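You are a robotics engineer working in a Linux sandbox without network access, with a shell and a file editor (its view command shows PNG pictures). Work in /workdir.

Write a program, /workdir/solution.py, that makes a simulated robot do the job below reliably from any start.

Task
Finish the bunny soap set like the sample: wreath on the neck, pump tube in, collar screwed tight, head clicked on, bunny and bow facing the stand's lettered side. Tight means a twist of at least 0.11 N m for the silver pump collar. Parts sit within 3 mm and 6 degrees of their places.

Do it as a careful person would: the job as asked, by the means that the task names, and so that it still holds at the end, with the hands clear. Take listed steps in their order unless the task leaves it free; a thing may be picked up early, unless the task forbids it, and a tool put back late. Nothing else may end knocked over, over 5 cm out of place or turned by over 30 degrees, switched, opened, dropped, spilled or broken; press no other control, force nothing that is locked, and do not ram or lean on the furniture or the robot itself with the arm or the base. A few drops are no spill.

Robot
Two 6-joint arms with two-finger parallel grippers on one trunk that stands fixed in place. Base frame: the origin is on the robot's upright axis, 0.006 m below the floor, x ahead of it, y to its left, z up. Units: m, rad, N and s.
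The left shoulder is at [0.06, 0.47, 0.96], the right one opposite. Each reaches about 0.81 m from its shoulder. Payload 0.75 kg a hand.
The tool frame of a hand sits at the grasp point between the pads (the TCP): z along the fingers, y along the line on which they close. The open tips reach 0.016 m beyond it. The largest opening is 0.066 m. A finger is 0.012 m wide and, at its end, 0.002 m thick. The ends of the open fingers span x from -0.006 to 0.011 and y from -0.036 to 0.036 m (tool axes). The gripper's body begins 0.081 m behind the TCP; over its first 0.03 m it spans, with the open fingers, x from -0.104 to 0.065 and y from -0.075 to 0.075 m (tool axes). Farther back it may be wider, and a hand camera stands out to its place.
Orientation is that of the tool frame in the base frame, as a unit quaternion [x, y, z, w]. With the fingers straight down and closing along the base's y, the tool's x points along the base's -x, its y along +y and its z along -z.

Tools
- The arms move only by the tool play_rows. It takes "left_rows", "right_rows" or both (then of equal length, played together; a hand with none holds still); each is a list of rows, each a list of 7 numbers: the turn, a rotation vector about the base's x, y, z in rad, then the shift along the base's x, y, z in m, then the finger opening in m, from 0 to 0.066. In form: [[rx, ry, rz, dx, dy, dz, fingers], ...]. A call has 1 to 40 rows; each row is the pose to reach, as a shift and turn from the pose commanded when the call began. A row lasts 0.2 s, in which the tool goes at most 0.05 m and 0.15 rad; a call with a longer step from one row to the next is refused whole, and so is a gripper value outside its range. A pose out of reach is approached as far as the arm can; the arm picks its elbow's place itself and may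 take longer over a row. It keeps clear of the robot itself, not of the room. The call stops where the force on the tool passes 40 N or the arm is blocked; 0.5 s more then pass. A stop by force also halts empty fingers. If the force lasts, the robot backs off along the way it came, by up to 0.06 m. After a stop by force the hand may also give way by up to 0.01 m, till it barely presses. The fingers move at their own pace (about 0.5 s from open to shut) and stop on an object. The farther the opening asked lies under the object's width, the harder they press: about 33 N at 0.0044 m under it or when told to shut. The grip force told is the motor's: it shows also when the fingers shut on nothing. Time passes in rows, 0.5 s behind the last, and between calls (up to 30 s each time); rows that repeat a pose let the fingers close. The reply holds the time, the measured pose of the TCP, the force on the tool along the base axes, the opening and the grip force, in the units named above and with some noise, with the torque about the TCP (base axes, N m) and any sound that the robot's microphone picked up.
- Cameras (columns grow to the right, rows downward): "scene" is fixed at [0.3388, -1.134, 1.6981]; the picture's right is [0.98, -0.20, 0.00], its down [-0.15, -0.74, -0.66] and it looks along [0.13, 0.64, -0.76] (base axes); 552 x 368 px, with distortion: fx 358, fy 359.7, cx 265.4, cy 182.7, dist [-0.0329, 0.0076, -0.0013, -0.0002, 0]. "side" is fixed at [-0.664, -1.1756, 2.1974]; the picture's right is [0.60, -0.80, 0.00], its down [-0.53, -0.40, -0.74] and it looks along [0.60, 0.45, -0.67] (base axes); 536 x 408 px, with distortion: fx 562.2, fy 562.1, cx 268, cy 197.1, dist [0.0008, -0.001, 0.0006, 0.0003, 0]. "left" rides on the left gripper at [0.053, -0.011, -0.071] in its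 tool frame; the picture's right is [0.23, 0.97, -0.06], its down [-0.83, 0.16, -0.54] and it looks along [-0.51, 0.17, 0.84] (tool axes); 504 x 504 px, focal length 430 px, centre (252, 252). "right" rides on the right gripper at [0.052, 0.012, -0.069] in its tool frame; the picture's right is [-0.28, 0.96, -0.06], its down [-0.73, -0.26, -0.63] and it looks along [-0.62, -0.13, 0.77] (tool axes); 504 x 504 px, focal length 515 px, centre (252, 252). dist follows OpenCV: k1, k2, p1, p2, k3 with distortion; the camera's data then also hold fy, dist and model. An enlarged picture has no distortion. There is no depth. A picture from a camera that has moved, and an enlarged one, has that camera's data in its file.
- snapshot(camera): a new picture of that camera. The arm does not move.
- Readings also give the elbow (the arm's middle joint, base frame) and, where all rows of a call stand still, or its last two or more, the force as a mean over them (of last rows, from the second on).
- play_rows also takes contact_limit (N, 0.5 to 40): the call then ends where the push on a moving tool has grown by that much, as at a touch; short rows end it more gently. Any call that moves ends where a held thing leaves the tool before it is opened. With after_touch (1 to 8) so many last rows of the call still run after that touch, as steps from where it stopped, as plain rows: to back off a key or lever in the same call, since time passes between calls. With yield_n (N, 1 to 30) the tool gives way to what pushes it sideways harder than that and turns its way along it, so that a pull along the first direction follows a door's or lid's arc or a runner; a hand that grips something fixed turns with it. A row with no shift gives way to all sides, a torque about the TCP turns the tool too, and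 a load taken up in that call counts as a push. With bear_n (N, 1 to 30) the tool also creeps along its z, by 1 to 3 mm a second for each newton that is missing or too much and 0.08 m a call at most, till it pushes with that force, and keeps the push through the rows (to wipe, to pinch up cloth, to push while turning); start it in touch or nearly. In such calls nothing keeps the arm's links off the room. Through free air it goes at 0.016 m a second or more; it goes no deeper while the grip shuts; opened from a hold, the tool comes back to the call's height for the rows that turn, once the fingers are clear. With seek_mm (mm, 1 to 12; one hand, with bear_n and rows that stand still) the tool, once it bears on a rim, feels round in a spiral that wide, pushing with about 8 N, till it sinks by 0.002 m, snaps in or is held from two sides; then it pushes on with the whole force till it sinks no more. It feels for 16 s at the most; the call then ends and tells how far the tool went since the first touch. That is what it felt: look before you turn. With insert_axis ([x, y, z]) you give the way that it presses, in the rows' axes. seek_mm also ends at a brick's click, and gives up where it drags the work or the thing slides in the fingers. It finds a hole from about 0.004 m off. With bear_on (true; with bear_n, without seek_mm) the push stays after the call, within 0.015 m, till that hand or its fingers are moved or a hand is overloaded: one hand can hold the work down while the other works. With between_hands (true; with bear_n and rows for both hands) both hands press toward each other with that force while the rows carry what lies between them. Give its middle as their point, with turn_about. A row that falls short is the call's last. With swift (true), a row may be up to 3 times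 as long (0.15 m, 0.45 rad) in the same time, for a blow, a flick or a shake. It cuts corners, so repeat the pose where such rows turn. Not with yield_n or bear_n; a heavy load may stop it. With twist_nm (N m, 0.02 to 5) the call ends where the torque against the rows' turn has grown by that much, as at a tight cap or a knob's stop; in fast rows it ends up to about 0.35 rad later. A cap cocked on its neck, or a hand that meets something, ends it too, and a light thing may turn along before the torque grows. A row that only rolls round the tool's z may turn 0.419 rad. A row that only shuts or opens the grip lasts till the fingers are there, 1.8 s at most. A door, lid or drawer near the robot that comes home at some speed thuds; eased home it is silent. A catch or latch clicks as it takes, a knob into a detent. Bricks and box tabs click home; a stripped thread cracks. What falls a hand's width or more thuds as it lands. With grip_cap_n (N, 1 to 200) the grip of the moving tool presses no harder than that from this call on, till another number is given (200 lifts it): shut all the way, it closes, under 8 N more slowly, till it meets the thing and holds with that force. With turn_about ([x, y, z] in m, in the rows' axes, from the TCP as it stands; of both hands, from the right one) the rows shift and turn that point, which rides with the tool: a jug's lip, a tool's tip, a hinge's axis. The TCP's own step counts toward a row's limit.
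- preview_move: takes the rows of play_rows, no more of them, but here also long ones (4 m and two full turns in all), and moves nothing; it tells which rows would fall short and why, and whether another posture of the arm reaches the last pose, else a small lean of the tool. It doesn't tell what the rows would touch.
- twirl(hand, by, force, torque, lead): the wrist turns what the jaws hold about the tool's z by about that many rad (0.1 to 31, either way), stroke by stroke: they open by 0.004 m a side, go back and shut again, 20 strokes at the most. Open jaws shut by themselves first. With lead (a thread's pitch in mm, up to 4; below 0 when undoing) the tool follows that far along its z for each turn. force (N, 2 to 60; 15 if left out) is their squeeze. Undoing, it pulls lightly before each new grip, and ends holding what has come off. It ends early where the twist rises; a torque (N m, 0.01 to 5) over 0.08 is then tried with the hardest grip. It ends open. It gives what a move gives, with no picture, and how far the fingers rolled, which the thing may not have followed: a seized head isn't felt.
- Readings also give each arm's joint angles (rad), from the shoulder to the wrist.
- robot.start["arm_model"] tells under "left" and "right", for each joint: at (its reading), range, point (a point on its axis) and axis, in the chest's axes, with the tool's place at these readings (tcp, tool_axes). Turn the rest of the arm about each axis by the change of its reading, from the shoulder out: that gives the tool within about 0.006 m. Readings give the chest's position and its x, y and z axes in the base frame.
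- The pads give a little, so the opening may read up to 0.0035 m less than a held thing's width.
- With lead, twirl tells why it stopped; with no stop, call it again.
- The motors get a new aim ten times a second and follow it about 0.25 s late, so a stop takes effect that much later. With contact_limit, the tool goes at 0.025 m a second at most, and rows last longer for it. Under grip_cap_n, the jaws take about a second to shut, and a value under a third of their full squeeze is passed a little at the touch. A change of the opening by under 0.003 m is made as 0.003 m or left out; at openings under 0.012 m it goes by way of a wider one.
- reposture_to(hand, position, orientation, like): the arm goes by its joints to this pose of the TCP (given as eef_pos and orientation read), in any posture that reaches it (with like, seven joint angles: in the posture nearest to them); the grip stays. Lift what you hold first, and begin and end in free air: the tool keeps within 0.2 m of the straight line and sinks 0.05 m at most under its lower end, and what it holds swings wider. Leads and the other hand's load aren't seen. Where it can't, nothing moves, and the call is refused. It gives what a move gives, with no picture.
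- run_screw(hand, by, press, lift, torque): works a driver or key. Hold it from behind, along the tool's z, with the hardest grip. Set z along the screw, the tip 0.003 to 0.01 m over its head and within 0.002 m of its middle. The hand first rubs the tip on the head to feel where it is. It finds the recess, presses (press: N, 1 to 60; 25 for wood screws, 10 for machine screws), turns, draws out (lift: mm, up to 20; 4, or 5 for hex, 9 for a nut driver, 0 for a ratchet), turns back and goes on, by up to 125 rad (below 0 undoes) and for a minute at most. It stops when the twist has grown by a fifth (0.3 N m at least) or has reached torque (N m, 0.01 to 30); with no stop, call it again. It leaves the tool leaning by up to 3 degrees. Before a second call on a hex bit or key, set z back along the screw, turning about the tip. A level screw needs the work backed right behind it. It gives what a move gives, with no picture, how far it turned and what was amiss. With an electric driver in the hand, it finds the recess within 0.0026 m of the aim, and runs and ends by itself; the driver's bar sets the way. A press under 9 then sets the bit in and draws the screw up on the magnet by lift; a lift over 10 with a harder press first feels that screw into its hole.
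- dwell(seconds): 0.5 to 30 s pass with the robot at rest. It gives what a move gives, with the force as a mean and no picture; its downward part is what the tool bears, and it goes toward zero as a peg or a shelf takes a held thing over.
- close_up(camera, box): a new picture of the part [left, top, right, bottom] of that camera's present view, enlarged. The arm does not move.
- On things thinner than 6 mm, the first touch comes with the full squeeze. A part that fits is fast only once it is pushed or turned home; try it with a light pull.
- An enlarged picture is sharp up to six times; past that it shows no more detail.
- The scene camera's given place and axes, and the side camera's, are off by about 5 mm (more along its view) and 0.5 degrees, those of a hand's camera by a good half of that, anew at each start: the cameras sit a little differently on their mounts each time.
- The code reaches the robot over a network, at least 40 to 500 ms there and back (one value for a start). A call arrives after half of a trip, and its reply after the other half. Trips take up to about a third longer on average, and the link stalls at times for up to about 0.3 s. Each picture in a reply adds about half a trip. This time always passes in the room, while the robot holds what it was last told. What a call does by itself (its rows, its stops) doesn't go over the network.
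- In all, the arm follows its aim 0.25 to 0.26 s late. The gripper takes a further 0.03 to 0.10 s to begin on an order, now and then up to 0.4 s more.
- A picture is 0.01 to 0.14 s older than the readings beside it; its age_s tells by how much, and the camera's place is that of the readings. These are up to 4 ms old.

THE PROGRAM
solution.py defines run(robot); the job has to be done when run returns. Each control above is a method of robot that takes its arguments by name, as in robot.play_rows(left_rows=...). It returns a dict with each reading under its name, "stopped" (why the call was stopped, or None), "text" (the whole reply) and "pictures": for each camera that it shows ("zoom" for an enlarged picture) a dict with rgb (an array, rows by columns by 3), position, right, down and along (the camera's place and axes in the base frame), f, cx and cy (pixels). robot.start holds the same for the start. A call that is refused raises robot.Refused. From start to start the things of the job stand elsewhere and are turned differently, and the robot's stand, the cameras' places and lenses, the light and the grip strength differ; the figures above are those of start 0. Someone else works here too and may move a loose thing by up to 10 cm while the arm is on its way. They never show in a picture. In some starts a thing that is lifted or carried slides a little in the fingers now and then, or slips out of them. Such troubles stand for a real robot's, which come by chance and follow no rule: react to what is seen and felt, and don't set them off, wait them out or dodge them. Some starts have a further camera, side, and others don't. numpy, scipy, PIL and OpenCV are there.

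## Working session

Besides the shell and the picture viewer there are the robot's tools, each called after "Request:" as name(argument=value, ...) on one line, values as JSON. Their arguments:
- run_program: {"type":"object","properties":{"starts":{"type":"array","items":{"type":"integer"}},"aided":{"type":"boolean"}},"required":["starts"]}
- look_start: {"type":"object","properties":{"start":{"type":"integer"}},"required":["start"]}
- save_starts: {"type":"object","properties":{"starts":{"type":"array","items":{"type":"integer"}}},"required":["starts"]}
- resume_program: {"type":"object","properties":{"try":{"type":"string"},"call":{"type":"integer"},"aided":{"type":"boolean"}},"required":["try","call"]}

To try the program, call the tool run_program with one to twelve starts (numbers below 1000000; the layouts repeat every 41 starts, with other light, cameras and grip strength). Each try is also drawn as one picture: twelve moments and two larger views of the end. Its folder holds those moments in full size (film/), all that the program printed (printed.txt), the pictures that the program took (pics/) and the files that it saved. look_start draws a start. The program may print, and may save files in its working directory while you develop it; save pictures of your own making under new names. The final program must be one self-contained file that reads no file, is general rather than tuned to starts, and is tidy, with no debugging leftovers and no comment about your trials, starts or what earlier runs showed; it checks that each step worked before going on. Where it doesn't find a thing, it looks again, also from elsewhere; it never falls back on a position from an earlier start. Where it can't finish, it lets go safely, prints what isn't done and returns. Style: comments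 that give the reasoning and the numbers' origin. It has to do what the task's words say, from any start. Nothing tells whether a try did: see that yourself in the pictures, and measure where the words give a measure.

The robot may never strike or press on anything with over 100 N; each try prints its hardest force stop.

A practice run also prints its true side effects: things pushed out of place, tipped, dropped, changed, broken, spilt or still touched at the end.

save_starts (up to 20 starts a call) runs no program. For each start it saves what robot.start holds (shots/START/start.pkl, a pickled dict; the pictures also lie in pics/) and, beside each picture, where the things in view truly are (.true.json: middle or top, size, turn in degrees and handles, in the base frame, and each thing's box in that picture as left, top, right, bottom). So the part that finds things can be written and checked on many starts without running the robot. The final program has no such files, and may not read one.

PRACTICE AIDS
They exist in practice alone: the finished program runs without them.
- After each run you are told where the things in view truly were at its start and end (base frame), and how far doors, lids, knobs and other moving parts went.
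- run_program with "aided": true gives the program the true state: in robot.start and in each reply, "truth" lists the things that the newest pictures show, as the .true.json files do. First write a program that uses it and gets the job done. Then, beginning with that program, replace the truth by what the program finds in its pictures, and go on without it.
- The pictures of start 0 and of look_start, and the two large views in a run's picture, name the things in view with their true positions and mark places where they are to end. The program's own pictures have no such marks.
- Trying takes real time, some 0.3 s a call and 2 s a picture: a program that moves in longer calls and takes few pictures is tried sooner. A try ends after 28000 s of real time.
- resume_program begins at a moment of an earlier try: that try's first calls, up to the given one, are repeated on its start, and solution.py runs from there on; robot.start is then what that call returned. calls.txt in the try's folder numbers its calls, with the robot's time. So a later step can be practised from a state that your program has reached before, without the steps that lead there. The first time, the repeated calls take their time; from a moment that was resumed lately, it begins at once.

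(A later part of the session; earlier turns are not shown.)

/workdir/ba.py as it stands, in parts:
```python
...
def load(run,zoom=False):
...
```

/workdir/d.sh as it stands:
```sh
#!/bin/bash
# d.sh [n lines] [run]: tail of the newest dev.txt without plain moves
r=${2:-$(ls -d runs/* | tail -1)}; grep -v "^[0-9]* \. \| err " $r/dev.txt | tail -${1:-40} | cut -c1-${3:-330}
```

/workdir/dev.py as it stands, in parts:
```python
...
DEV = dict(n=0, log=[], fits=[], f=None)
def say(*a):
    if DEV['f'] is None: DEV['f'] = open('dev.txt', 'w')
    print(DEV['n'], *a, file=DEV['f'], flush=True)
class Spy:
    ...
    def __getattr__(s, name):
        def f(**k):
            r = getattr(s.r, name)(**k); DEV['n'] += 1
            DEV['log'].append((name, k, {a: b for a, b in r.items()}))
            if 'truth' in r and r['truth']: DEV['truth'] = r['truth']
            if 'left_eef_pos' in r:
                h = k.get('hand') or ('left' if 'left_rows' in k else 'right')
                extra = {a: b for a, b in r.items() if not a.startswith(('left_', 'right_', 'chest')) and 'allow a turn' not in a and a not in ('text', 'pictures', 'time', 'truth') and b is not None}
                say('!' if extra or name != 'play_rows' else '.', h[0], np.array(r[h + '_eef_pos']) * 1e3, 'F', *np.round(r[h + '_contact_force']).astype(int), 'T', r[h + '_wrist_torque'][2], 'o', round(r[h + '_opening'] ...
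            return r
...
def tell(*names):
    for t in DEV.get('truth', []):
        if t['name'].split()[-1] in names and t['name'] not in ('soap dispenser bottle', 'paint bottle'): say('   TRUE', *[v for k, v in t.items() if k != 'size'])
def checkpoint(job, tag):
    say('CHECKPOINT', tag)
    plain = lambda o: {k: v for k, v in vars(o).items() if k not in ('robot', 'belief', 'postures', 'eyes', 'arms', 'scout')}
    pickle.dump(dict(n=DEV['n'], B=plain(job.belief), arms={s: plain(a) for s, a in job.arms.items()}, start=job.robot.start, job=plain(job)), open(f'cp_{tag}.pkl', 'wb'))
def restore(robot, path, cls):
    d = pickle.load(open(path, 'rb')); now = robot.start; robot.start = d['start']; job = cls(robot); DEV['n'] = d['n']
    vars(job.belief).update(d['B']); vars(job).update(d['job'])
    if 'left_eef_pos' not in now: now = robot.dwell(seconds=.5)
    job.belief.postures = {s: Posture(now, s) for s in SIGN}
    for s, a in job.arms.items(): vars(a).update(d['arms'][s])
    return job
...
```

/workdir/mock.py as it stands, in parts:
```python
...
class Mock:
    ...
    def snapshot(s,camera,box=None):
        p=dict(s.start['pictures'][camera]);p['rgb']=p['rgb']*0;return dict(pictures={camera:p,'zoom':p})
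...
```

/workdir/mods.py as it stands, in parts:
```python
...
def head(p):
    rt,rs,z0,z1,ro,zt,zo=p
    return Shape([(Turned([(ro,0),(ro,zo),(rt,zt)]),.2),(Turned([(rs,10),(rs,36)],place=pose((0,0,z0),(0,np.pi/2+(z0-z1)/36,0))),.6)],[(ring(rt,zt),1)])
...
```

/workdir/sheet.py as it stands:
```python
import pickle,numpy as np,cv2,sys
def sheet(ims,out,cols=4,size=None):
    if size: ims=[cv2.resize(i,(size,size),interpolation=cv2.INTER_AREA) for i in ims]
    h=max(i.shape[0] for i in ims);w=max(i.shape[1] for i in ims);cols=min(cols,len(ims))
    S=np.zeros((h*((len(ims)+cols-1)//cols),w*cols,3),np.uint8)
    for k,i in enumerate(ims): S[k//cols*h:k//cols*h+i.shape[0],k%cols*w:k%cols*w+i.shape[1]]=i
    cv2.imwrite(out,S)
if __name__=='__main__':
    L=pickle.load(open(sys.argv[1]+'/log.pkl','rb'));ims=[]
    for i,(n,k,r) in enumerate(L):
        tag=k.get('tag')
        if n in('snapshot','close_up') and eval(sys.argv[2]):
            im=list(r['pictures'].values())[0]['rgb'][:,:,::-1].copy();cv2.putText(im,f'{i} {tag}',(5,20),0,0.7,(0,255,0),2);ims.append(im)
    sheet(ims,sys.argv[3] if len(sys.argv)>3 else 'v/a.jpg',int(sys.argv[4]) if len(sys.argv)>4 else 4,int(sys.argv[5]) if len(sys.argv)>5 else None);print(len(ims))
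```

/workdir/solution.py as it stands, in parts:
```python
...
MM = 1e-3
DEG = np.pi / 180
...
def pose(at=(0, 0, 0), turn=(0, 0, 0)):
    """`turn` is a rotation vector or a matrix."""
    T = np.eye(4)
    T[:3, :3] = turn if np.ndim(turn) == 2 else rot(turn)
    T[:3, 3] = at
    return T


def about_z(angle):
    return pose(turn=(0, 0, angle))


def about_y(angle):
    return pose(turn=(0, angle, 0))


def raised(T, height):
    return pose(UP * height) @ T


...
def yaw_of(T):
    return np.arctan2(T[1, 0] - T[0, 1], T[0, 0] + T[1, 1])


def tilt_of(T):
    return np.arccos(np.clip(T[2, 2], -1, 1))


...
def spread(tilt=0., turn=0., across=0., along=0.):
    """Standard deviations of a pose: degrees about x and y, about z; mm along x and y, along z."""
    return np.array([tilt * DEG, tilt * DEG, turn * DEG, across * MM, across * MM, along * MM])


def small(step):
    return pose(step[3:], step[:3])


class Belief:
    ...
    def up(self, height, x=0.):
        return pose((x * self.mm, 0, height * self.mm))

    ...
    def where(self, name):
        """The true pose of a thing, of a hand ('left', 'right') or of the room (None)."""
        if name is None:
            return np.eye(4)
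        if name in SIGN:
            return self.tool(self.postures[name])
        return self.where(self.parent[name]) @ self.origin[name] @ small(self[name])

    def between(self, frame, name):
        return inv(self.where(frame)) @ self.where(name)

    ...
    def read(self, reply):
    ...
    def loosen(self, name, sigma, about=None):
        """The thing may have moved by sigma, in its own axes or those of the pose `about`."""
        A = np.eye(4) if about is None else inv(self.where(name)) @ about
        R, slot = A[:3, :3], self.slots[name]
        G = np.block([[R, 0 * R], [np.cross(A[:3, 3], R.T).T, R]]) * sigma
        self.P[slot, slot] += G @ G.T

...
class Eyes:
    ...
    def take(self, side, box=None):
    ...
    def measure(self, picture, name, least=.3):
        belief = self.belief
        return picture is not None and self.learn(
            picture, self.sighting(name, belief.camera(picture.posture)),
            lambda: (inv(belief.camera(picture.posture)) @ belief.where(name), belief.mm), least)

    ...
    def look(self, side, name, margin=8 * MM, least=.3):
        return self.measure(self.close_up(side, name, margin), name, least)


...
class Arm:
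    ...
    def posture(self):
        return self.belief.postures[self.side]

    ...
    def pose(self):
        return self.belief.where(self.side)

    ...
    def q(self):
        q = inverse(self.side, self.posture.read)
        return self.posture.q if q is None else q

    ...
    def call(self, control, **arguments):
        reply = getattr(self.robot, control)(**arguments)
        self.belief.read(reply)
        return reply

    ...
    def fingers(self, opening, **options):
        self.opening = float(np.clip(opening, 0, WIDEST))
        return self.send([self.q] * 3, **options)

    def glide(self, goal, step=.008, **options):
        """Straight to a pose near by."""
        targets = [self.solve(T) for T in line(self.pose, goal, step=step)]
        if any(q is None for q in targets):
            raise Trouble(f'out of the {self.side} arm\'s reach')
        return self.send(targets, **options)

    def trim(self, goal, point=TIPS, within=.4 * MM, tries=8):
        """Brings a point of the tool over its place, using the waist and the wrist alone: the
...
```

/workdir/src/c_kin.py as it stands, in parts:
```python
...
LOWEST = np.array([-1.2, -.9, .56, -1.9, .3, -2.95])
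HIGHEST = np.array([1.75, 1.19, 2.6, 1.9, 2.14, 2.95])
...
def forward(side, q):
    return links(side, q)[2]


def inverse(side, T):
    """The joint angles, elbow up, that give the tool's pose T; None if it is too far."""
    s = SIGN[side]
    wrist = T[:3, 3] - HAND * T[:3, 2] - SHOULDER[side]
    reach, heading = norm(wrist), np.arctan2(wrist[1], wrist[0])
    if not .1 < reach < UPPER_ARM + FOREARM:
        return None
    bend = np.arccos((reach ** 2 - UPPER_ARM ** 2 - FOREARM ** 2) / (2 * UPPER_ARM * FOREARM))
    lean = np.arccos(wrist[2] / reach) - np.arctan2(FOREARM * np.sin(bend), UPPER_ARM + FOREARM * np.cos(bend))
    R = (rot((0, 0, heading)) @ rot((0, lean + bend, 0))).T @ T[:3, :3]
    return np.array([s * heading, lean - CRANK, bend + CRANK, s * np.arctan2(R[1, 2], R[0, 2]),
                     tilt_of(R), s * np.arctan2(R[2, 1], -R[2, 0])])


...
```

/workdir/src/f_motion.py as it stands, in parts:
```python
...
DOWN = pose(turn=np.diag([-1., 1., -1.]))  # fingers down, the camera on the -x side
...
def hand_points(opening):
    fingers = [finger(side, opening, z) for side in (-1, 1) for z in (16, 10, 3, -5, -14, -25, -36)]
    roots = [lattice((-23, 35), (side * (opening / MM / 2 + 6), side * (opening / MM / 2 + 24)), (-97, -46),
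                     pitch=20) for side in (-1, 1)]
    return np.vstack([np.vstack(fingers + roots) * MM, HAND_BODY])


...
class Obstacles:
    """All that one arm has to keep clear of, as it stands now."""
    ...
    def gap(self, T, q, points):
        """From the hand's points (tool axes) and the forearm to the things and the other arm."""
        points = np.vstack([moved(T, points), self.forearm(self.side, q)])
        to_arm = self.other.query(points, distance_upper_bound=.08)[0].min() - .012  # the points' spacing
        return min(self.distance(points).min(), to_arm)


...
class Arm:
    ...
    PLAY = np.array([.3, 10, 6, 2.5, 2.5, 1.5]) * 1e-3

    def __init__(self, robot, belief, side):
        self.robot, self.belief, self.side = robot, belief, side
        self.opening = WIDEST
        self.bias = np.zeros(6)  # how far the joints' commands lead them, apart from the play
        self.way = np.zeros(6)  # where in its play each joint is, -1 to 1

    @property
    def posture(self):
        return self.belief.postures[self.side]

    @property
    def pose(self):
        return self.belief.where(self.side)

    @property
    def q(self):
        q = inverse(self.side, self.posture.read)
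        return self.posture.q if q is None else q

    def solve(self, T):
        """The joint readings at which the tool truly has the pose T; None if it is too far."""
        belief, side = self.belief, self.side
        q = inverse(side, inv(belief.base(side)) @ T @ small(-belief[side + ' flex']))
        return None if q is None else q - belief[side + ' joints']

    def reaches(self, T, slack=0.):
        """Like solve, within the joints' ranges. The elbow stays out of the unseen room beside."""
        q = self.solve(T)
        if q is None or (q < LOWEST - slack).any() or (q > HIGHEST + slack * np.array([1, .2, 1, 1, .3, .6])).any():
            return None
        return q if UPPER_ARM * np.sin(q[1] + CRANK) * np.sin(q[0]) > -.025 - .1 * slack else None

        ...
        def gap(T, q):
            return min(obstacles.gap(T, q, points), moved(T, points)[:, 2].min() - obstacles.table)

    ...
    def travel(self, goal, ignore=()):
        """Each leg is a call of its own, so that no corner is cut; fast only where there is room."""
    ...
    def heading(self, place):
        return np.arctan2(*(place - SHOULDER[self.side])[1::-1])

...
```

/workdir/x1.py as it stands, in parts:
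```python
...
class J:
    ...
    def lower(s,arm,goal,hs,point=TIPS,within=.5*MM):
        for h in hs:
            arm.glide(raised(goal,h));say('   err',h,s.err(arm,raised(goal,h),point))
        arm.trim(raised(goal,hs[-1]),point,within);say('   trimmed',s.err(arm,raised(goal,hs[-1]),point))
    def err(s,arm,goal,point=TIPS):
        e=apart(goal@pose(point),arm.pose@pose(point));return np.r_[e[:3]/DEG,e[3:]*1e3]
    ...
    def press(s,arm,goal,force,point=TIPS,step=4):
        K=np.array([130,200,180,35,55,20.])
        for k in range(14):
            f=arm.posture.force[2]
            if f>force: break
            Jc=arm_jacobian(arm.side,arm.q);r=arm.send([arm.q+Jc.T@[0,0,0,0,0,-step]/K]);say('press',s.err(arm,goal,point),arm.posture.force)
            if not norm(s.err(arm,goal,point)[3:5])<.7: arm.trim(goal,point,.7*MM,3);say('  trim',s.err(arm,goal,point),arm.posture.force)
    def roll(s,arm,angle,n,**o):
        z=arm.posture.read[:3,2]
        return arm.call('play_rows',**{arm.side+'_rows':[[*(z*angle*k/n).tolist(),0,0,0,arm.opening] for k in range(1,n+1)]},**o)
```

View /workdir/start0/pics/000_scene.png

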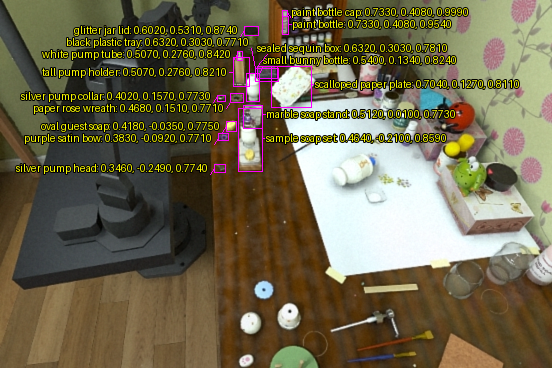

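```bash
cd /workdir && cat > x5.py <<'EOF'
@harness
def run(robot):
    j=restore(robot,'/workdir/runs/011_start13/cp_collar0.pkl',J);B=j.belief;arm=j.arms['left']
    pt=B.between('left','collar')[:3,3];say('pt',pt*1e3,'q5',arm.q[5]/DEG)
    arm.glide(raised(arm.pose,.015))
    d=arm.q[5]-2.85;j.roll(arm,d,int(abs(d)/.4)+1)
    j.eyes.look('left','collar');j.eyes.look('left','tube');j.eyes.look('left','bottle')
    T=B.where('collar');goal=pose(B.where('tube')[:3,3])@B.up(120.5-126)@about_z(yaw_of(T))@B.between('collar','left')
    j.lower(arm,goal,[.02,.012],pt);j.lower(arm,goal,[.006,.003,.0005],pt);arm.fingers(0,grip_cap_n=200)
    for k in range(30):
        goal=pose(goal[:3,3],arm.pose[:3,:3]);j.press(arm,goal,8 if k<3 else 20,np.zeros(3))
        r=j.roll(arm,.3 if k<9 else .15,2);arm.trim(pose(goal[:3,3],arm.pose[:3,:3]),np.zeros(3),.8*MM,2);r=arm.call('dwell',seconds=.5);j.eyes.take('left')
        t={t['name'].split()[-1]:t for t in DEV['truth']};say('ROLL',k,round(arm.q[5]/DEG),arm.posture.force,arm.posture.torque[2],[(t[n]['yaw'],t[n]['tilt']) for n in('bottle','collar')],t['collar']['foot_top_z'],t['bottle']['foot_top_z'])
        if k==8: checkpoint(j,'collar2')
        if arm.q[5]<-2.8: break
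    say(t['collar'])
EOF
cat src/[a-f]_*.py dev.py x1.py x5.py > solution.py
```

```text
(no output)
```

Request:
resume_program(try="011_start13", call=140, aided=true)

```text
start 13: the program ran to its end; ended at 483 s after 356 calls; force stops 0; side effects: set wreath is still touched; set collar is still touched; picture: runs/013_start13/film.png
truly, at the start (base frame, m): marble soap stand middle [0.42, -0.046, 0.765], turned -151.0 degrees; small bunny bottle middle [0.393, 0.101, 0.819], turned 38.0 degrees; paper rose wreath middle [0.292, 0.118, 0.763], turned -147.0 degrees; white pump tube middle [0.341, 0.226, 0.837], turned 179.0 degrees; purple satin bow middle [0.282, 0.043, 0.764], turned -13.0 degrees; oval guest soap middle [0.274, -0.263, 0.767], turned -90.0 degrees; silver pump collar middle [0.228, 0.069, 0.765], turned 33.0 degrees; silver pump head middle [0.287, -0.102, 0.766], turned -59.0 degrees; tall pump holder middle [0.341, 0.226, 0.816], turned -97.0 degrees; sample soap set middle [0.357, -0.211, 0.856], turned -92.0 degrees; sealed sequin box middle [0.453, 0.281, 0.772], turned -70.0 degrees; glitter jar lid middle [0.384, 0.448, 0.878], turned -129.0 degrees; black plastic tray middle [0.453, 0.281, 0.763], turned -70.0 degrees; scalloped paper plate middle [0.545, 0.122, 0.806], turned -68.0 degrees; wrapped napkin pack middle [0.571, 0.13, 0.803], turned -67.0 degrees; paint bottle cap middle [0.53, 0.446, 0.991], turned -22.0 degrees
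truly, at the end (base frame, m): marble soap stand middle [0.42, -0.046, 0.765], turned -151.0 degrees; small bunny bottle middle [0.424, 0.14, 0.849], turned -28.0 degrees; paper rose wreath middle [0.406, 0.115, 0.883], turned 151.0 degrees; white pump tube middle [0.414, 0.126, 0.866], turned 124.0 degrees; purple satin bow middle [0.272, 0.044, 0.764], turned -37.0 degrees; oval guest soap middle [0.274, -0.263, 0.767], turned -90.0 degrees; silver pump collar middle [0.4, 0.104, 0.894], turned 30.0 degrees; silver pump head middle [0.287, -0.102, 0.766], turned -59.0 degrees; tall pump holder middle [0.341, 0.226, 0.816], turned -97.0 degrees; scalloped paper plate middle [0.545, 0.122, 0.806], turned -68.0 degrees; wrapped napkin pack middle [0.571, 0.13, 0.803], turned -67.0 degrees; sealed sequin box middle [0.453, 0.281, 0.772], turned -70.0 degrees; black plastic tray middle [0.453, 0.281, 0.763], turned -70.0 degrees; marble paperweight middle [0.602, 0.164, 0.781], turned -92.0 degrees; gel pen cap middle [0.604, 0.078, 0.763], turned 91.0 degrees; sample soap set middle [0.357, -0.211, 0.856], turned -92.0 degrees
truly, parts that move: white craft case lid turns from 0 (shut) to 105 (open) degrees: -0 at the start, -0 to -0 on the way, -0 at the end
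```

```bash
cd /workdir && grep "ROLL\|CHECK\|pt \|Trace\|name" runs/013_start13/dev.txt | cut -c1-300
```

```text
140 pt [ 0.6  0.  19. ] q5 -0.4994518393939208
165 ROLL 0 146 [ 3.  -4.5 11.2] 0.0 [(39.0, 0), (-53.0, 0)] [0.875, 0.891] [0.757, 0.881]
168 ROLL 1 129 [ 1.8 -2.8  7.1] 0.05 [(39.0, 0), (-70.0, 0)] [0.875, 0.891] [0.757, 0.881]
172 ROLL 2 112 [-0.3 -0.8 13.2] 0.02 [(38.0, 0), (-87.0, 0)] [0.875, 0.891] [0.757, 0.881]
176 ROLL 3 95 [ 0.2 -1.4 18.2] 0.05 [(38.0, 0), (-105.0, 0)] [0.875, 0.891] [0.757, 0.881]
180 ROLL 4 79 [ 3.8 -6.8 26.3] 0.01 [(38.0, 0), (-122.0, 0)] [0.875, 0.891] [0.757, 0.881]
183 ROLL 5 63 [ 4.5 -6.6 24.6] 0.04 [(38.0, 0), (-139.0, 0)] [0.875, 0.89] [0.757, 0.881]
187 ROLL 6 46 [ 2.9 -5.6 21.4] 0.07 [(38.0, 0), (-157.0, 0)] [0.874, 0.89] [0.757, 0.881]
190 ROLL 7 30 [ 3.3 -6.6 24. ] 0.01 [(38.0, 0), (-174.0, 0)] [0.874, 0.89] [0.757, 0.881]
195 ROLL 8 13 [ 3.  -5.8 22.1] 0.1 [(37.0, 0), (168.0, 0)] [0.874, 0.89] [0.757, 0.881]
195 CHECKPOINT collar2
200 ROLL 9 5 [ 0.9 -4.5 20.6] 0.04 [(37.0, 0), (159.0, 0)] [0.874, 0.89] [0.757, 0.881]
203 ROLL 10 -3 [ 0.1 -3.2 20.7] 0.04 [(37.0, 0), (150.0, 0)] [0.874, 0.89] [0.757, 0.881]
207 ROLL 11 -11 [ 1.  -4.4 20.8] 0.06 [(37.0, 0), (141.0, 0)] [0.874, 0.89] [0.757, 0.881]
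210 ROLL 12 -20 [-0.1 -3.4 18.9] 0.04 [(37.0, 0), (132.0, 0)] [0.874, 0.89] [0.757, 0.881]
217 ROLL 13 -27 [-2.2 -1.8 20.8] 0.01 [(37.0, 0), (124.0, 0)] [0.874, 0.89] [0.757, 0.881]
221 ROLL 14 -35 [-3.7  2.8 19.9] -0.01 [(36.0, 0), (115.0, 0)] [0.874, 0.89] [0.757, 0.881]
228 ROLL 15 -41 [-1.9 -1.1 23.8] 0.14 [(31.0, 0), (107.0, 0)] [0.874, 0.89] [0.757, 0.881]
233 ROLL 16 -47 [ 1.  -1.9 21.1] 0.01 [(23.0, 1), (99.0, 1)] [0.874, 0.89] [0.757, 0.882]
237 ROLL 17 -54 [ 2.1 -3.  19.4] 0.05 [(15.0, 0), (91.0, 0)] [0.874, 0.89] [0.757, 0.882]
246 ROLL 18 -57 [ 1.3 -3.5 18.7] 0.08 [(8.0, 1), (84.0, 1)] [0.874, 0.89] [0.757, 0.882]
255 ROLL 19 -60 [ 2.6 -9.  16.6] 0.04 [(1.0, 0), (77.0, 0)] [0.874, 0.89] [0.757, 0.881]
264 ROLL 20 -62 [-0.7 -0.6 14.5] -0.11 [(-5.0, 0), (70.0, 0)] [0.874, 0.89] [0.757, 0.881]
277 ROLL 21 -60 [ 1.2  0.2 11.3] -0.06 [(-9.0, 3), (64.0, 3)] [0.874, 0.891] [0.756, 0.884]
298 ROLL 22 -56 [ 0.6  1.8 10.7] -0.07 [(-13.0, 3), (59.0, 3)] [0.874, 0.891] [0.756, 0.884]
323 ROLL 23 -49 [ 1.8 -1.1  8.1] -0.14 [(-14.0, 3), (54.0, 3)] [0.873, 0.891] [0.756, 0.884]
339 ROLL 24 -49 [ 2.9 -4.6  8.9] -0.1 [(-16.0, 4), (50.0, 4)] [0.873, 0.892] [0.756, 0.884]
373 ROLL 25 -45 [ 2.2 -6.   9.1] -0.08 [(-18.0, 8), (46.0, 8)] [0.872, 0.894] [0.754, 0.888]
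409 ROLL 26 -41 [-1.1 -0.7 22.2] 0.64 [(-23.0, 16), (43.0, 16)] [0.869, 0.896] [0.751, 0.893]
414 ROLL 27 -53 [-1.6 -2.8  3.9] 0.07 [(-26.0, 27), (38.0, 27)] [0.866, 0.898] [0.755, 0.898]
475 ROLL 28 -60 [-0.7 -1.1  4.8] 0.11 [(-29.0, 37), (33.0, 37)] [0.872, 0.909] [0.771, 0.911]
496 ROLL 29 -65 [-4.2 -6.2 10.3] 0.51 [(-28.0, 44), (30.0, 44)] [0.874, 0.914] [0.783, 0.916]
496 {'name': 'silver pump collar', 'centre': [0.4, 0.104, 0.894], 'size': [0.033, 0.032, 0.016], 'yaw': 30.0, 'tilt': 44, 'foot_top_z': [0.874, 0.914]}
```

```bash
cd /workdir && awk '$1>=196 && $1<=260' runs/013_start13/dev.txt | grep "^[0-9]* \. " | cut -c1-80 | paste - - | cut -c1-150; python3 - <<'EOF'
import pickle,numpy as np
L=pickle.load(open('/workdir/runs/013_start13/log.pkl','rb'))['log']
print([ (i+141,r['left_wrist_torque'][2]) for i,(n,k,r) in enumerate(L) if n=='play_rows' and len(k['left_rows'])==2 and abs(k['left_rows'][-1][2])>.1])
print(L[227-141][2]['text'])
EOF
```

```text
196 . l [389.   97.5 889.7] F 1 -3 20 T 0.05 o 32.0 30  	197 . l [389.   97.5 889.6] F 0 -3 19 T 0.03 o 31.9 30  
198 . l [389.4  97.4 889.5] F 0 -3 22 T 0.05 o 32.0 30  	201 . l [389.5  97.4 888.7] F 0 -3 19 T 0.04 o 32.0 30  
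204 . l [389.3  97.7 888.4] F 0 -2 19 T 0.06 o 32.0 30  	205 . l [389.4  97.8 888.4] F 0 -4 20 T 0.07 o 32.0 30  
208 . l [389.8  98.  887.7] F 1 -4 17 T 0.05 o 32.0 30  	211 . l [389.6  98.3 886.5] F 1 -4 20 T 0.02 o 31.9 31  
212 . l [389.7  98.4 886.4] F 1 -5 22 T -0.01 o 31.9 30  	213 . l [389.8  98.4 886.2] F -1 -1 22 T -0.03 o 32.0 30  
214 . l [389.8  98.3 886.1] F -1 -2 22 T 0.03 o 32.0 30  	215 . l [389.8  98.  885.5] F 0 -3 22 T 0.0 o 31.9 30  
218 . l [390.1  98.4 885.1] F -3 0 22 T 0.04 o 31.9 30  	219 . l [389.8  98.1 885.1] F -1 -1 21 T 0.04 o 31.9 30  
222 . l [390.   98.5 884.5] F 2 -7 32 T 0.09 o 31.9 30  	223 . l [389.7  98.4 884.4] F 1 -4 27 T 0.01 o 31.9 30  
224 . l [389.5  98.3 884.4] F 0 -3 24 T -0.02 o 31.9 30  	225 . l [389.5  98.3 884.3] F -4 2 24 T -0.01 o 31.9 30  
226 . l [389.9  97.6 884.2] F -2 -2 24 T 0.28 o 31.9 30  	229 . l [391.2  97.6 884.1] F -1 0 22 T 0.13 o 31.9 30  
230 . l [390.9  98.  883.9] F 1 -2 23 T -0.01 o 31.7 30  	231 . l [389.9  98.3 883.9] F 0 -2 21 T -0.02 o 31.7 30  
234 . l [390.4  98.3 883.5] F -1 -1 20 T 0.18 o 31.7 30  	235 . l [389.6  97.4 883.5] F 2 -2 19 T 0.07 o 31.6 30  
238 . l [389.9  98.  883. ] F 4 -6 29 T 0.05 o 31.6 30  	239 . l [388.5  97.4 883.5] F 3 -4 22 T 0.09 o 31.6 29  
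240 . l [388.1  97.5 883.4] F 0 -2 23 T 0.03 o 31.6 29  	241 . l [387.7  97.4 883.4] F 1 -3 25 T 0.05 o 31.6 30  
242 . l [388.9  95.7 883.1] F 2 -4 21 T 0.19 o 31.6 29  	243 . l [387.6  94.8 883.1] F 2 -6 19 T -0.02 o 31.6 30  
244 . l [387.3  96.5 882.7] F 1 -3 19 T -0.01 o 31.6 30  	247 . l [387.8  97.3 882.5] F 6 -8 26 T 0.14 o 31.6 30  
248 . l [386.   96.2 882.7] F 3 -9 25 T 0.04 o 31.7 30  	249 . l [385.5  96.4 882.7] F 0 -3 22 T 0.01 o 31.7 30  
250 . l [385.5  96.6 882.6] F 0 -5 22 T 0.03 o 31.6 29  	251 . l [386.9  95.  882.7] F 2 -8 19 T 0.25 o 31.6 30  
252 . l [386.4  94.6 882.6] F 2 -10 18 T 0.02 o 31.7 30  	253 . l [386.9  96.1 882.1] F 2 -9 16 T -0.04 o 31.7 29  
256 . l [389.1  99.2 881.4] F 2 -7 24 T -0.12 o 31.6 30  	257 . l [388.2  99.6 881.4] F 3 -11 23 T 0.08 o 31.7 29  
258 . l [387.8  99.8 881.4] F 1 -8 20 T 0.07 o 31.7 31  	259 . l [387.6 100.1 881.3] F -2 -5 21 T 0.03 o 31.7 29  
260 . l [389.3 100.2 881.2] F 1 -7 16 T 0.16 o 31.7 30  	
[(161, -0.02), (166, 0.04), (170, -0.03), (174, -0.01), (178, 0.04), (181, 0.02), (184, 0.05), (188, 0.05), (191, 0.06), (196, 0.05), (201, 0.04), (204, 0.06), (208, 0.05), (215, 0.0), (218, 0.04), (226, 0.28), (229, 0.13), (234, 0.18), (242, 0.19), (251, 0.25), (260, 0.16), (273, 0.21), (294, 0.03)]
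time: 241.6
left_eef_pos: [0.39, 0.0976, 0.8842]
left_orientation: [0.753, 0.649, 0.099, 0.033]
left_contact_force: [-1.9, -1.1, 23.8]
left_mean force: [-2.04, -0.87, 23.89]
left_wrist_torque: [-0.01, 0.24, 0.14]
left_opening: 0.0319
left_gripper_force: 29.7
left_joint angles: [0.927, 0.539, 0.0, 1.396, -0.223, 1.162, -0.709]
left_elbow: [0.183, 0.306, 1.187]
right_eef_pos: [0.3295, -0.3648, 1.0476]
right_orientation: [-0.144, 0.989, 0.011, -0.013]
right_contact_force: [1.5, 0.8, 1.6]
right_mean force: [0.75, 0.54, 2.0]
right_wrist_torque: [-0.02, 0.15, 0.01]
right_opening: 0.066
right_gripper_force: 0.0
right_joint angles: [0.354, -0.215, 0.0, 1.848, 0.026, 1.532, 0.061]
right_elbow: [0.0551, -0.472, 1.266]
chest position: [-0.0002, 0.0001, 0.9599]
chest axes: [[1.0, 0.0, 0.0003], [0.0, 1.0, 0.0001], [-0.0003, -0.0001, 1.0]]
```

```bash
cd /workdir && python3 - <<'EOF'
import pickle,numpy as np,cv2
from sheet import sheet
L=pickle.load(open('/workdir/runs/013_start13/log.pkl','rb'))['log']
ims=[]
for i,(n,k,r) in enumerate(L):
    if n=='snapshot':
        t={t['name'].split()[-1]:t for t in r['truth']}
        print(i+141,[(t[n]['yaw']) if n in t else None for n in('bottle','collar','wreath','tube')],t['wreath']['foot_top_z'],t['wreath']['tilt'],t['collar']['centre'],t['bottle']['centre'])
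        if i+141 in(165,195,221,228,246,277):
            im=r['pictures']['left']['rgb'][:,:,::-1].copy();cv2.putText(im,str(i+141),(5,30),0,1,(0,255,0),2);ims.append(im)
        if i+141>330: break
sheet(ims,'v/a.jpg',3,440)
EOF
```

```text
165 [39.0, -53.0, -133.0, 178.0] [0.859, 0.87] 0 [0.393, 0.1, 0.883] [0.393, 0.1, 0.819]
168 [39.0, -70.0, -133.0, 178.0] [0.859, 0.871] 0 [0.393, 0.101, 0.883] [0.393, 0.101, 0.819]
172 [38.0, -87.0, -133.0, 178.0] [0.859, 0.871] 0 [0.392, 0.101, 0.883] [0.392, 0.101, 0.819]
176 [38.0, -105.0, -133.0, 177.0] [0.859, 0.871] 0 [0.392, 0.101, 0.883] [0.392, 0.101, 0.819]
180 [38.0, -122.0, -134.0, 177.0] [0.859, 0.87] 0 [0.392, 0.101, 0.883] [0.392, 0.101, 0.819]
183 [38.0, -139.0, -134.0, 177.0] [0.859, 0.87] 0 [0.392, 0.101, 0.883] [0.392, 0.101, 0.819]
187 [38.0, -157.0, -134.0, 177.0] [0.859, 0.87] 0 [0.392, 0.102, 0.882] [0.392, 0.101, 0.819]
190 [38.0, -174.0, -134.0, 177.0] [0.859, 0.87] 0 [0.392, 0.102, 0.882] [0.392, 0.102, 0.819]
195 [37.0, 168.0, -134.0, 176.0] [0.859, 0.87] 0 [0.392, 0.102, 0.882] [0.392, 0.102, 0.819]
200 [37.0, 159.0, -134.0, 176.0] [0.859, 0.87] 0 [0.392, 0.102, 0.882] [0.392, 0.102, 0.819]
203 [37.0, 150.0, -135.0, 176.0] [0.858, 0.874] 4 [0.393, 0.102, 0.882] [0.393, 0.102, 0.819]
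207 [37.0, 141.0, -135.0, 176.0] [0.857, 0.877] 6 [0.393, 0.102, 0.882] [0.393, 0.102, 0.819]
210 [37.0, 132.0, -137.0, 176.0] [0.858, 0.874] 4 [0.393, 0.103, 0.882] [0.393, 0.102, 0.819]
217 [37.0, 124.0, -139.0, 176.0] [0.858, 0.873] 3 [0.393, 0.102, 0.882] [0.393, 0.103, 0.819]
221 [36.0, 115.0, -146.0, 175.0] [0.859, 0.873] 3 [0.393, 0.103, 0.882] [0.393, 0.103, 0.819]
228 [31.0, 107.0, -153.0, 170.0] [0.859, 0.872] 3 [0.394, 0.102, 0.882] [0.394, 0.102, 0.819]
233 [23.0, 99.0, -161.0, 162.0] [0.859, 0.872] 2 [0.394, 0.104, 0.882] [0.395, 0.104, 0.819]
237 [15.0, 91.0, -169.0, 154.0] [0.859, 0.871] 1 [0.395, 0.103, 0.882] [0.395, 0.104, 0.819]
246 [8.0, 84.0, -176.0, 148.0] [0.859, 0.871] 1 [0.393, 0.103, 0.882] [0.394, 0.103, 0.819]
255 [1.0, 77.0, 177.0, 141.0] [0.859, 0.87] 0 [0.396, 0.105, 0.882] [0.396, 0.105, 0.819]
264 [-5.0, 70.0, 172.0, 135.0] [0.859, 0.871] 0 [0.397, 0.109, 0.882] [0.397, 0.109, 0.819]
277 [-9.0, 64.0, 168.0, 130.0] [0.858, 0.873] 3 [0.395, 0.102, 0.882] [0.397, 0.105, 0.82]
298 [-13.0, 59.0, 165.0, 127.0] [0.858, 0.873] 3 [0.394, 0.103, 0.882] [0.396, 0.104, 0.82]
323 [-14.0, 54.0, 164.0, 125.0] [0.859, 0.873] 3 [0.394, 0.103, 0.882] [0.397, 0.102, 0.82]
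339 [-16.0, 50.0, 163.0, 124.0] [0.859, 0.873] 4 [0.394, 0.105, 0.883] [0.398, 0.104, 0.82]
```

View /workdir/v/a.jpg

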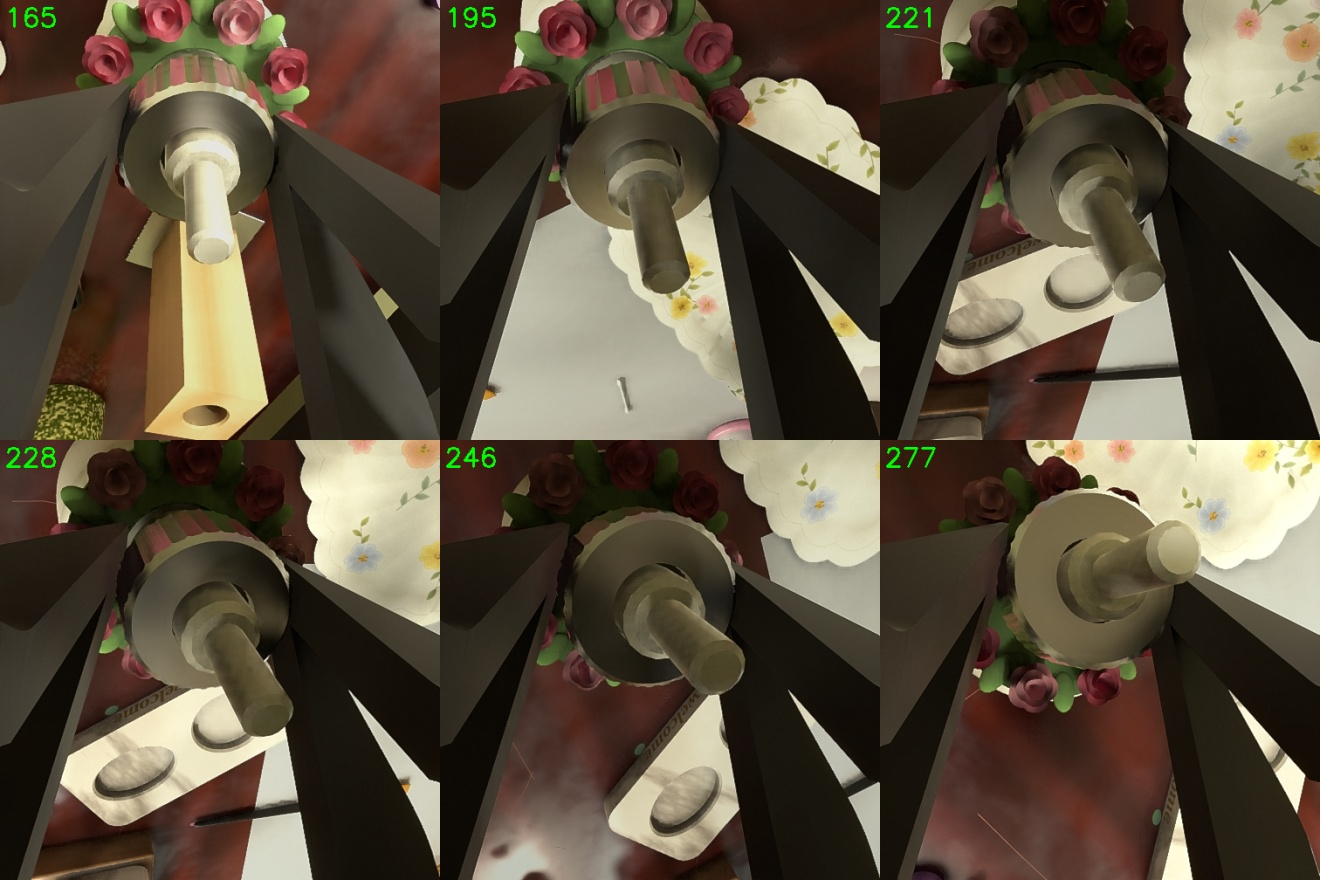

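```bash
cd /workdir
python3 - <<'EOF'
import re
s=open('/workdir/src/c_kin.py').read()
s=s.replace('''def inverse(side, T):
    """The joint angles, elbow up, that give the tool's pose T; None if it is too far."""''','''def inverse(side, T, bent=1):
    """The joint angles that give the tool's pose T, with the elbow up and the wrist bent down (1)
    or up (-1); None if it is too far."""''')
s=s.replace('''s * np.arctan2(R[1, 2], R[0, 2]),
                     tilt_of(R), s * np.arctan2(R[2, 1], -R[2, 0])])''','''s * np.arctan2(bent * R[1, 2], bent * R[0, 2]),
                     bent * tilt_of(R), s * np.arctan2(bent * R[2, 1], -bent * R[2, 0])])''')
open('/workdir/src/c_kin.py','w').write(s)
s=open('/workdir/src/f_motion.py').read()
s=s.replace('''        q = inverse(self.side, self.posture.read)
''','''        q = inverse(self.side, self.posture.read, self.bent)
''')
s=s.replace('''    @property
    def q(self):''','''    @property
    def bent(self):
        return 1 if self.posture.q[4] >= 0 else -1

    @property
    def q(self):''')
s=s.replace('''    def solve(self, T):''','''    def solve(self, T, bent=None):''')
s=s.replace('''small(-belief[side + ' flex']))
''','''small(-belief[side + ' flex']), bent or self.bent)
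''')
s=s.replace('''    def reaches(self, T, slack=0.):''','''    def reaches(self, T, slack=0., bent=None):''')
s=s.replace('''        q = self.solve(T)
        if q is None or (q < LOWEST - slack).any() or (q > HIGHEST + slack * np.array([1, .2, 1, 1, .3, .6])).any():
            return None
''','''        q = self.solve(T, bent)
        if q is None:
            return None
        angles = q * [1, 1, 1, 1, np.sign(q[4]), 1]
        if (angles < LOWEST - slack).any() or (angles > HIGHEST + slack * np.array([1, .2, 1, 1, .3, .6])).any():
            return None
''')
open('/workdir/src/f_motion.py','w').write(s)
s=open('/workdir/dev.py').read()
s=s.replace("h = k.get('hand') or ('left' if 'left_rows' in k else 'right')","h = DEV['h'] = k.get('hand') or ('left' if 'left_rows' in k else 'right' if 'right_rows' in k else DEV.get('h', 'left'))")
open('/workdir/dev.py','w').write(s)
EOF
cat > x6.py <<'EOF'
@harness
def run(robot):
    j=restore(robot,'/workdir/runs/011_start13/cp_collar0.pkl',J);B=j.belief;arm=j.arms['left'];H=j.arms['right']
    pt=B.between('left','collar')[:3,3]
    arm.glide(raised(arm.pose,.06))
    P=B.where('bottle')[:3,3];best=[]
    hold=lambda yaw,p:pose(B.where('bottle')[:3,3])@B.up(76)@about_z(yaw)@about_y(-p)@DOWN@pose(-np.array([3.2,0,12])*MM)
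    ob=Obstacles(B,'right',['bottle']);pts=hand_points(.066)
    for dy in np.arange(-.6,.61,.15):
        for p in(70*DEG,80*DEG):
            T=hold(H.heading(P)+dy,p);q=H.reaches(T,bent=-1);R=T@pose((0,0,-.07));q2=H.reaches(R,bent=-1)
            if q is not None and q2 is not None: say(round(dy,2),round(p,2),q/DEG,ob.gap(T,q,pts)*1e3,ob.gap(R,q2,pts)*1e3);best.append((min(ob.gap(R,q2,pts),.03)-abs(dy)*.01+p*.01,dy,p))
    _,dy,p=max(best);yaw=H.heading(P)+dy
    q1=np.array([1.2,-.1,1.9,0,1.3,0]);q2=np.array([1.2,0,2.1,0,-.6,0]);T=forward('right',q2);say(forward('right',q1)[:3,3]*1e3,T[:3,3]*1e3)
    H.travel(forward('right',q1))
    H.call('reposture_to',hand='right',position=T[:3,3].tolist(),orientation=Rotation.from_matrix(T[:3,:3]).as_quat().tolist(),like=np.insert(q2,2,0).tolist());H.bias*=0;H.way*=0;say(H.q/DEG)
    H.travel(hold(yaw,p)@pose((0,0,-.07)));say(H.q/DEG);j.eyes.look('right','bottle');robot.snapshot(camera='scene')
    for d in(.04,.025):
        H.glide(hold(yaw,p)@pose((0,0,-d)));say('e',j.err(H,hold(yaw,p)@pose((0,0,-d))))
    j.eyes.look('right','bottle')
    for d in(.015,.005,0):
        H.glide(hold(yaw,p)@pose((0,0,-d)));say('e',j.err(H,hold(yaw,p)@pose((0,0,-d))))
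    j.eyes.take('right');tell('bottle');H.fingers(0,grip_cap_n=15);j.eyes.take('right');tell('bottle');robot.snapshot(camera='scene')
    B.loosen('bottle',spread(.5,2,1.5,0));p=j.eyes.take('left')
    for n in('collar','bottle','tube'): j.eyes.measure(p,n)
    d=arm.q[5]-2.85;j.roll(arm,d,int(abs(d)/.4)+1);p=j.eyes.take('left')
    for n in('collar','bottle','tube'): j.eyes.measure(p,n)
    T=B.where('collar');goal=pose(B.where('tube')[:3,3])@B.up(120.5-126)@about_z(yaw_of(T))@B.between('collar','left')
    j.lower(arm,goal,[.05,.035],pt,.001);j.lower(arm,goal,[.024],pt);j.lower(arm,goal,[.012,.008],pt);j.lower(arm,goal,[.003,.0005],pt,.002);checkpoint(j,'held')
    j.press(arm,goal,5,np.zeros(3),2)
    for k in range(12):
        r=j.roll(arm,.47,4,twist_nm=.12);j.eyes.take('left')
        t={t['name'].split()[-1]:t for t in DEV['truth']};say('ROLL',k,round(arm.q[5]/DEG),arm.posture.force,arm.posture.torque[2],[(t[n]['yaw'],t[n]['tilt']) for n in('bottle','collar')],t['collar']['foot_top_z'],t['bottle']['foot_top_z'])
        if r['stopped']: break
    checkpoint(j,'rolled')
EOF
cat src/[a-f]_*.py dev.py x1.py x6.py > solution.py
```

```text
(no output)
```

Request:
resume_program(try="011_start13", call=140, aided=true)

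```text
start 13: the program ran to its end; ended at 216 s after 50 calls; force stops 0; side effects: set bottle is still touched; set collar is still touched; picture: runs/014_start13/film.png
truly, at the start (base frame, m): marble soap stand middle [0.42, -0.046, 0.765], turned -151.0 degrees; small bunny bottle middle [0.393, 0.101, 0.819], turned 38.0 degrees; paper rose wreath middle [0.292, 0.118, 0.763], turned -147.0 degrees; white pump tube middle [0.341, 0.226, 0.837], turned 179.0 degrees; purple satin bow middle [0.282, 0.043, 0.764], turned -13.0 degrees; oval guest soap middle [0.274, -0.263, 0.767], turned -90.0 degrees; silver pump collar middle [0.228, 0.069, 0.765], turned 33.0 degrees; silver pump head middle [0.287, -0.102, 0.766], turned -59.0 degrees; tall pump holder middle [0.341, 0.226, 0.816], turned -97.0 degrees; sample soap set middle [0.357, -0.211, 0.856], turned -92.0 degrees; sealed sequin box middle [0.453, 0.281, 0.772], turned -70.0 degrees; glitter jar lid middle [0.384, 0.448, 0.878], turned -129.0 degrees; black plastic tray middle [0.453, 0.281, 0.763], turned -70.0 degrees; scalloped paper plate middle [0.545, 0.122, 0.806], turned -68.0 degrees; wrapped napkin pack middle [0.571, 0.13, 0.803], turned -67.0 degrees; paint bottle cap middle [0.53, 0.446, 0.991], turned -22.0 degrees
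truly, at the end (base frame, m): marble soap stand middle [0.42, -0.046, 0.765], turned -151.0 degrees; small bunny bottle middle [0.394, 0.101, 0.819], turned 39.0 degrees; paper rose wreath middle [0.394, 0.102, 0.865], turned -131.0 degrees; white pump tube middle [0.393, 0.102, 0.843], turned 178.0 degrees; purple satin bow middle [0.282, 0.043, 0.764], turned -13.0 degrees; oval guest soap middle [0.274, -0.263, 0.767], turned -90.0 degrees; silver pump collar middle [0.394, 0.102, 0.883], turned -154.0 degrees; silver pump head middle [0.287, -0.102, 0.766], turned -59.0 degrees; tall pump holder middle [0.341, 0.226, 0.816], turned -97.0 degrees; scalloped paper plate middle [0.545, 0.122, 0.806], turned -68.0 degrees; wrapped napkin pack middle [0.571, 0.13, 0.803], turned -67.0 degrees; sealed sequin box middle [0.453, 0.281, 0.772], turned -70.0 degrees; black plastic tray middle [0.453, 0.281, 0.763], turned -70.0 degrees; gel pen cap middle [0.604, 0.078, 0.763], turned 91.0 degrees; sample soap set middle [0.357, -0.211, 0.856], turned -92.0 degrees; flat paintbrush middle [0.534, -0.144, 0.761], turned -2.0 degrees
```

```bash
cd /workdir && ./d.sh 70 "" 250
```

```text
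141 -0.6 1.22 [ 71.6  52.   76.4  80.3 -43.2 -49.6] 12.535095243126412 34.38357143471722
141 -0.6 1.4 [ 72.5  55.7  77.1  67.2 -51.8 -37.5] 9.43049681388375 6.57262535374126
141 -0.45 1.22 [ 69.   49.   83.   66.1 -36.2 -40.4] 12.394684915731029 35.932105694492364
141 -0.45 1.4 [ 69.8  52.8  84.   53.  -47.  -27.8] 10.306061173580087 7.411771588017461
141 -0.3 1.22 [ 66.   46.9  87.6  47.9 -30.6 -28.1] 12.261651468005857 39.96878610016865
141 -0.3 1.4 [ 66.5  50.7  88.9  36.8 -43.5 -17.1] 13.923979539167826 13.97326664180168
141 -0.15 1.22 [ 62.5  45.7  90.4  25.6 -26.9 -12.4] 12.139043008901616 39.81550990668235
141 -0.15 1.4 [ 62.8  49.6  91.8  19.1 -41.5  -5.8] 13.723241004800071 21.49968877839428
141 0.0 1.22 [ 58.9  45.3  91.3   0.4 -25.7   6. ] 12.02968716682804 37.68347098997905
141 0.0 1.4 [ 58.9  49.2  92.7   0.7 -41.    5.8] 15.511723298777593 21.155535239442607
141 0.15 1.22 [ 55.2  45.8  90.3 -24.7 -27.2  24.2] 11.936121009493586 11.33031047208136
141 0.15 1.4 [ 55.   49.6  91.7 -17.7 -41.7  17.3] 9.416626097343544 2.665060076656596
141 0.3 1.22 [ 51.8  47.1  87.5 -46.6 -31.1  39.6] 8.624548581072036 -16.345179102999698
141 0.3 1.4 [ 51.3  50.9  88.7 -35.2 -43.9  28.4] 2.467200743974062 -27.866869201770488
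141 0.45 1.22 [ 48.8  49.2  82.8 -64.3 -36.8  51.4] 11.549426413265502 -14.183265003733583
141 0.45 1.4 [ 48.1  53.   83.8 -51.2 -47.4  38.9] -4.179890715802588 -16.443206313520047
141 0.6 1.22 [ 46.2  52.3  76.2 -78.3 -43.9  60.4] 6.479066600144955 -4.328396282041912
141 0.6 1.4 [ 45.4  56.   76.9 -65.2 -52.4  48.4] -14.296462175267392 -9.696315074630556
141 [ 179.7 -162.2  996.5] [ 247.9   13.2 1122.7]
144 ! r [ 248.    13.5 1117.9] F 1 0 3 T 0.03 o 66.0 0 {'hand': 'right', 'position': [0.24786905575246482, 0.013227696501042135, 1.1226921944635184], 'orientation': [-0.3848821954215004, 0.5625807451501292, 0.4131426126765299, 0.603888882514542], 'li
144 [ 68.7   0.2 120.5  -0.3 -33.9   0.1]
146 [ 58.9  34.5 109.5  -0.1 -32.4   6. ]
147 fit bottle 0.47 chi 1 0.3d 3.7mm
149 e [ 0.4 -0.   0.1 -0.8  0.1  4.4]
150 e [ 0.  -0.2 -0.4  1.5 -1.   0.5]
151 fit bottle 0.63 chi 3 0.1d 0.8mm
152 e [-0.1 -0.   0.  -0.2  0.1 -0.7]
153 e [-0.1  0.   0.1 -0.2  0.2 -0.2]
154 e [-0.1  0.   0.1 -0.2  0.2  0.7]
155    TRUE small bunny bottle [0.393, 0.101, 0.819] 39.0 0 [0.757, 0.881]
157    TRUE small bunny bottle [0.394, 0.101, 0.819] 39.0 0 [0.757, 0.881]
159 fit collar 0.72 chi 0 0.1d 0.0mm
159 fit bottle 0.78 chi 0 0.1d 0.1mm
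159 fit tube 0.58 chi 1 0.6d 0.2mm
161 fit collar 0.62 chi 8 0.4d 0.3mm
161 fit tube 0.49 chi 0 0.3d 0.3mm
163    trimmed [-0.4  0.1  0.1  0.2 -0.1  1. ]
171    trimmed [-0.  -0.2  0.  -0.3 -0.   0.5]
177    trimmed [-0.2  0.3  0.1 -0.4 -0.2 -2.9]
179    trimmed [-0.1 -0.3 -0.3  0.9  0.1  0.2]
179 CHECKPOINT held
180 press [ 0.1 -0.4 -0.3  0.6  0.1  0.5] [-3.4  3.5  7. ]
182 ROLL 0 136 [-2.3  1.3  6.3] 0.06 [(39.0, 0), (-64.0, 0)] [0.875, 0.891] [0.757, 0.881]
184 ROLL 1 109 [-1.2  1.4  5.5] 0.02 [(39.0, 0), (-91.0, 0)] [0.875, 0.891] [0.757, 0.881]
186 ROLL 2 82 [-1.6  1.7  4.9] -0.01 [(39.0, 0), (-118.0, 0)] [0.875, 0.891] [0.757, 0.881]
188 ROLL 3 55 [-0.2  1.7  4.3] -0.01 [(39.0, 0), (-145.0, 0)] [0.875, 0.891] [0.757, 0.881]
189 ! l [392.7  98.3 896.1] F 4 -4 2 T -0.02 o 31.9 14 {'twist_nm': 0.12} {'stopped': 'stopped in row 4 (left hand): the torque grew by the amount asked; the commanded pose is now the measured one', 'stopped in row 4 (left hand)': 'the torque grew by
190 ROLL 4 46 [ 4.  -3.5  1.7] -0.02 [(39.0, 0), (-154.0, 0)] [0.875, 0.891] [0.757, 0.881]
190 CHECKPOINT rolled
190 wall 105.74827766418457 cpu 0.794625326
```

```bash
cd /workdir && python3 - <<'EOF'
import pickle,numpy as np,cv2
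from sheet import sheet
L=pickle.load(open('/workdir/runs/014_start13/log.pkl','rb'))['log']
print([(i+141,r['time']) for i,(n,k,r) in enumerate(L) if 'time' in r and i+141>178])
print(L[189-141][2]['text'][:700])
ims=[]
for i in (147,151,157,159,182,190):
    im=list(L[i-141][2]['pictures'].values())[0]['rgb'][:,:,::-1].copy();cv2.putText(im,str(i),(5,30),0,1,(0,255,0),2);ims.append(im)
sheet(ims,'v/a.jpg',3,400)
EOF
```

```text
[(179, 206.5), (180, 207.4), (181, 208.9), (183, 210.7), (185, 212.4), (187, 214.2), (189, 215.9)]
time: 215.9
left_eef_pos: [0.3927, 0.0983, 0.8961]
left_orientation: [0.015, 1.0, -0.019, 0.004]
left_contact_force: [4.0, -3.5, 1.7]
left_wrist_torque: [0.13, 0.2, -0.02]
left_opening: 0.0319
left_gripper_force: 14.0
left_joint angles: [0.833, 0.545, 0.0, 1.332, 0.021, 1.232, 0.794]
left_elbow: [0.1991, 0.317, 1.1859]
right_eef_pos: [0.3959, 0.0886, 0.8375]
right_orientation: [-0.369, 0.737, 0.304, 0.478]
right_contact_force: [-0.2, 0.6, -1.4]
right_wrist_torque: [0.06, -0.09, -0.04]
right_opening: 0.0549
right_gripper_force: 14.6
right_joint angles: [1.028, 0.805, 0.0, 1.571, -0.007, -0.438, 0.106]
right_elbow: [0.193, -0.25, 1.1251]
left joints allow a turn about the tool's z of: [3.84, -
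```

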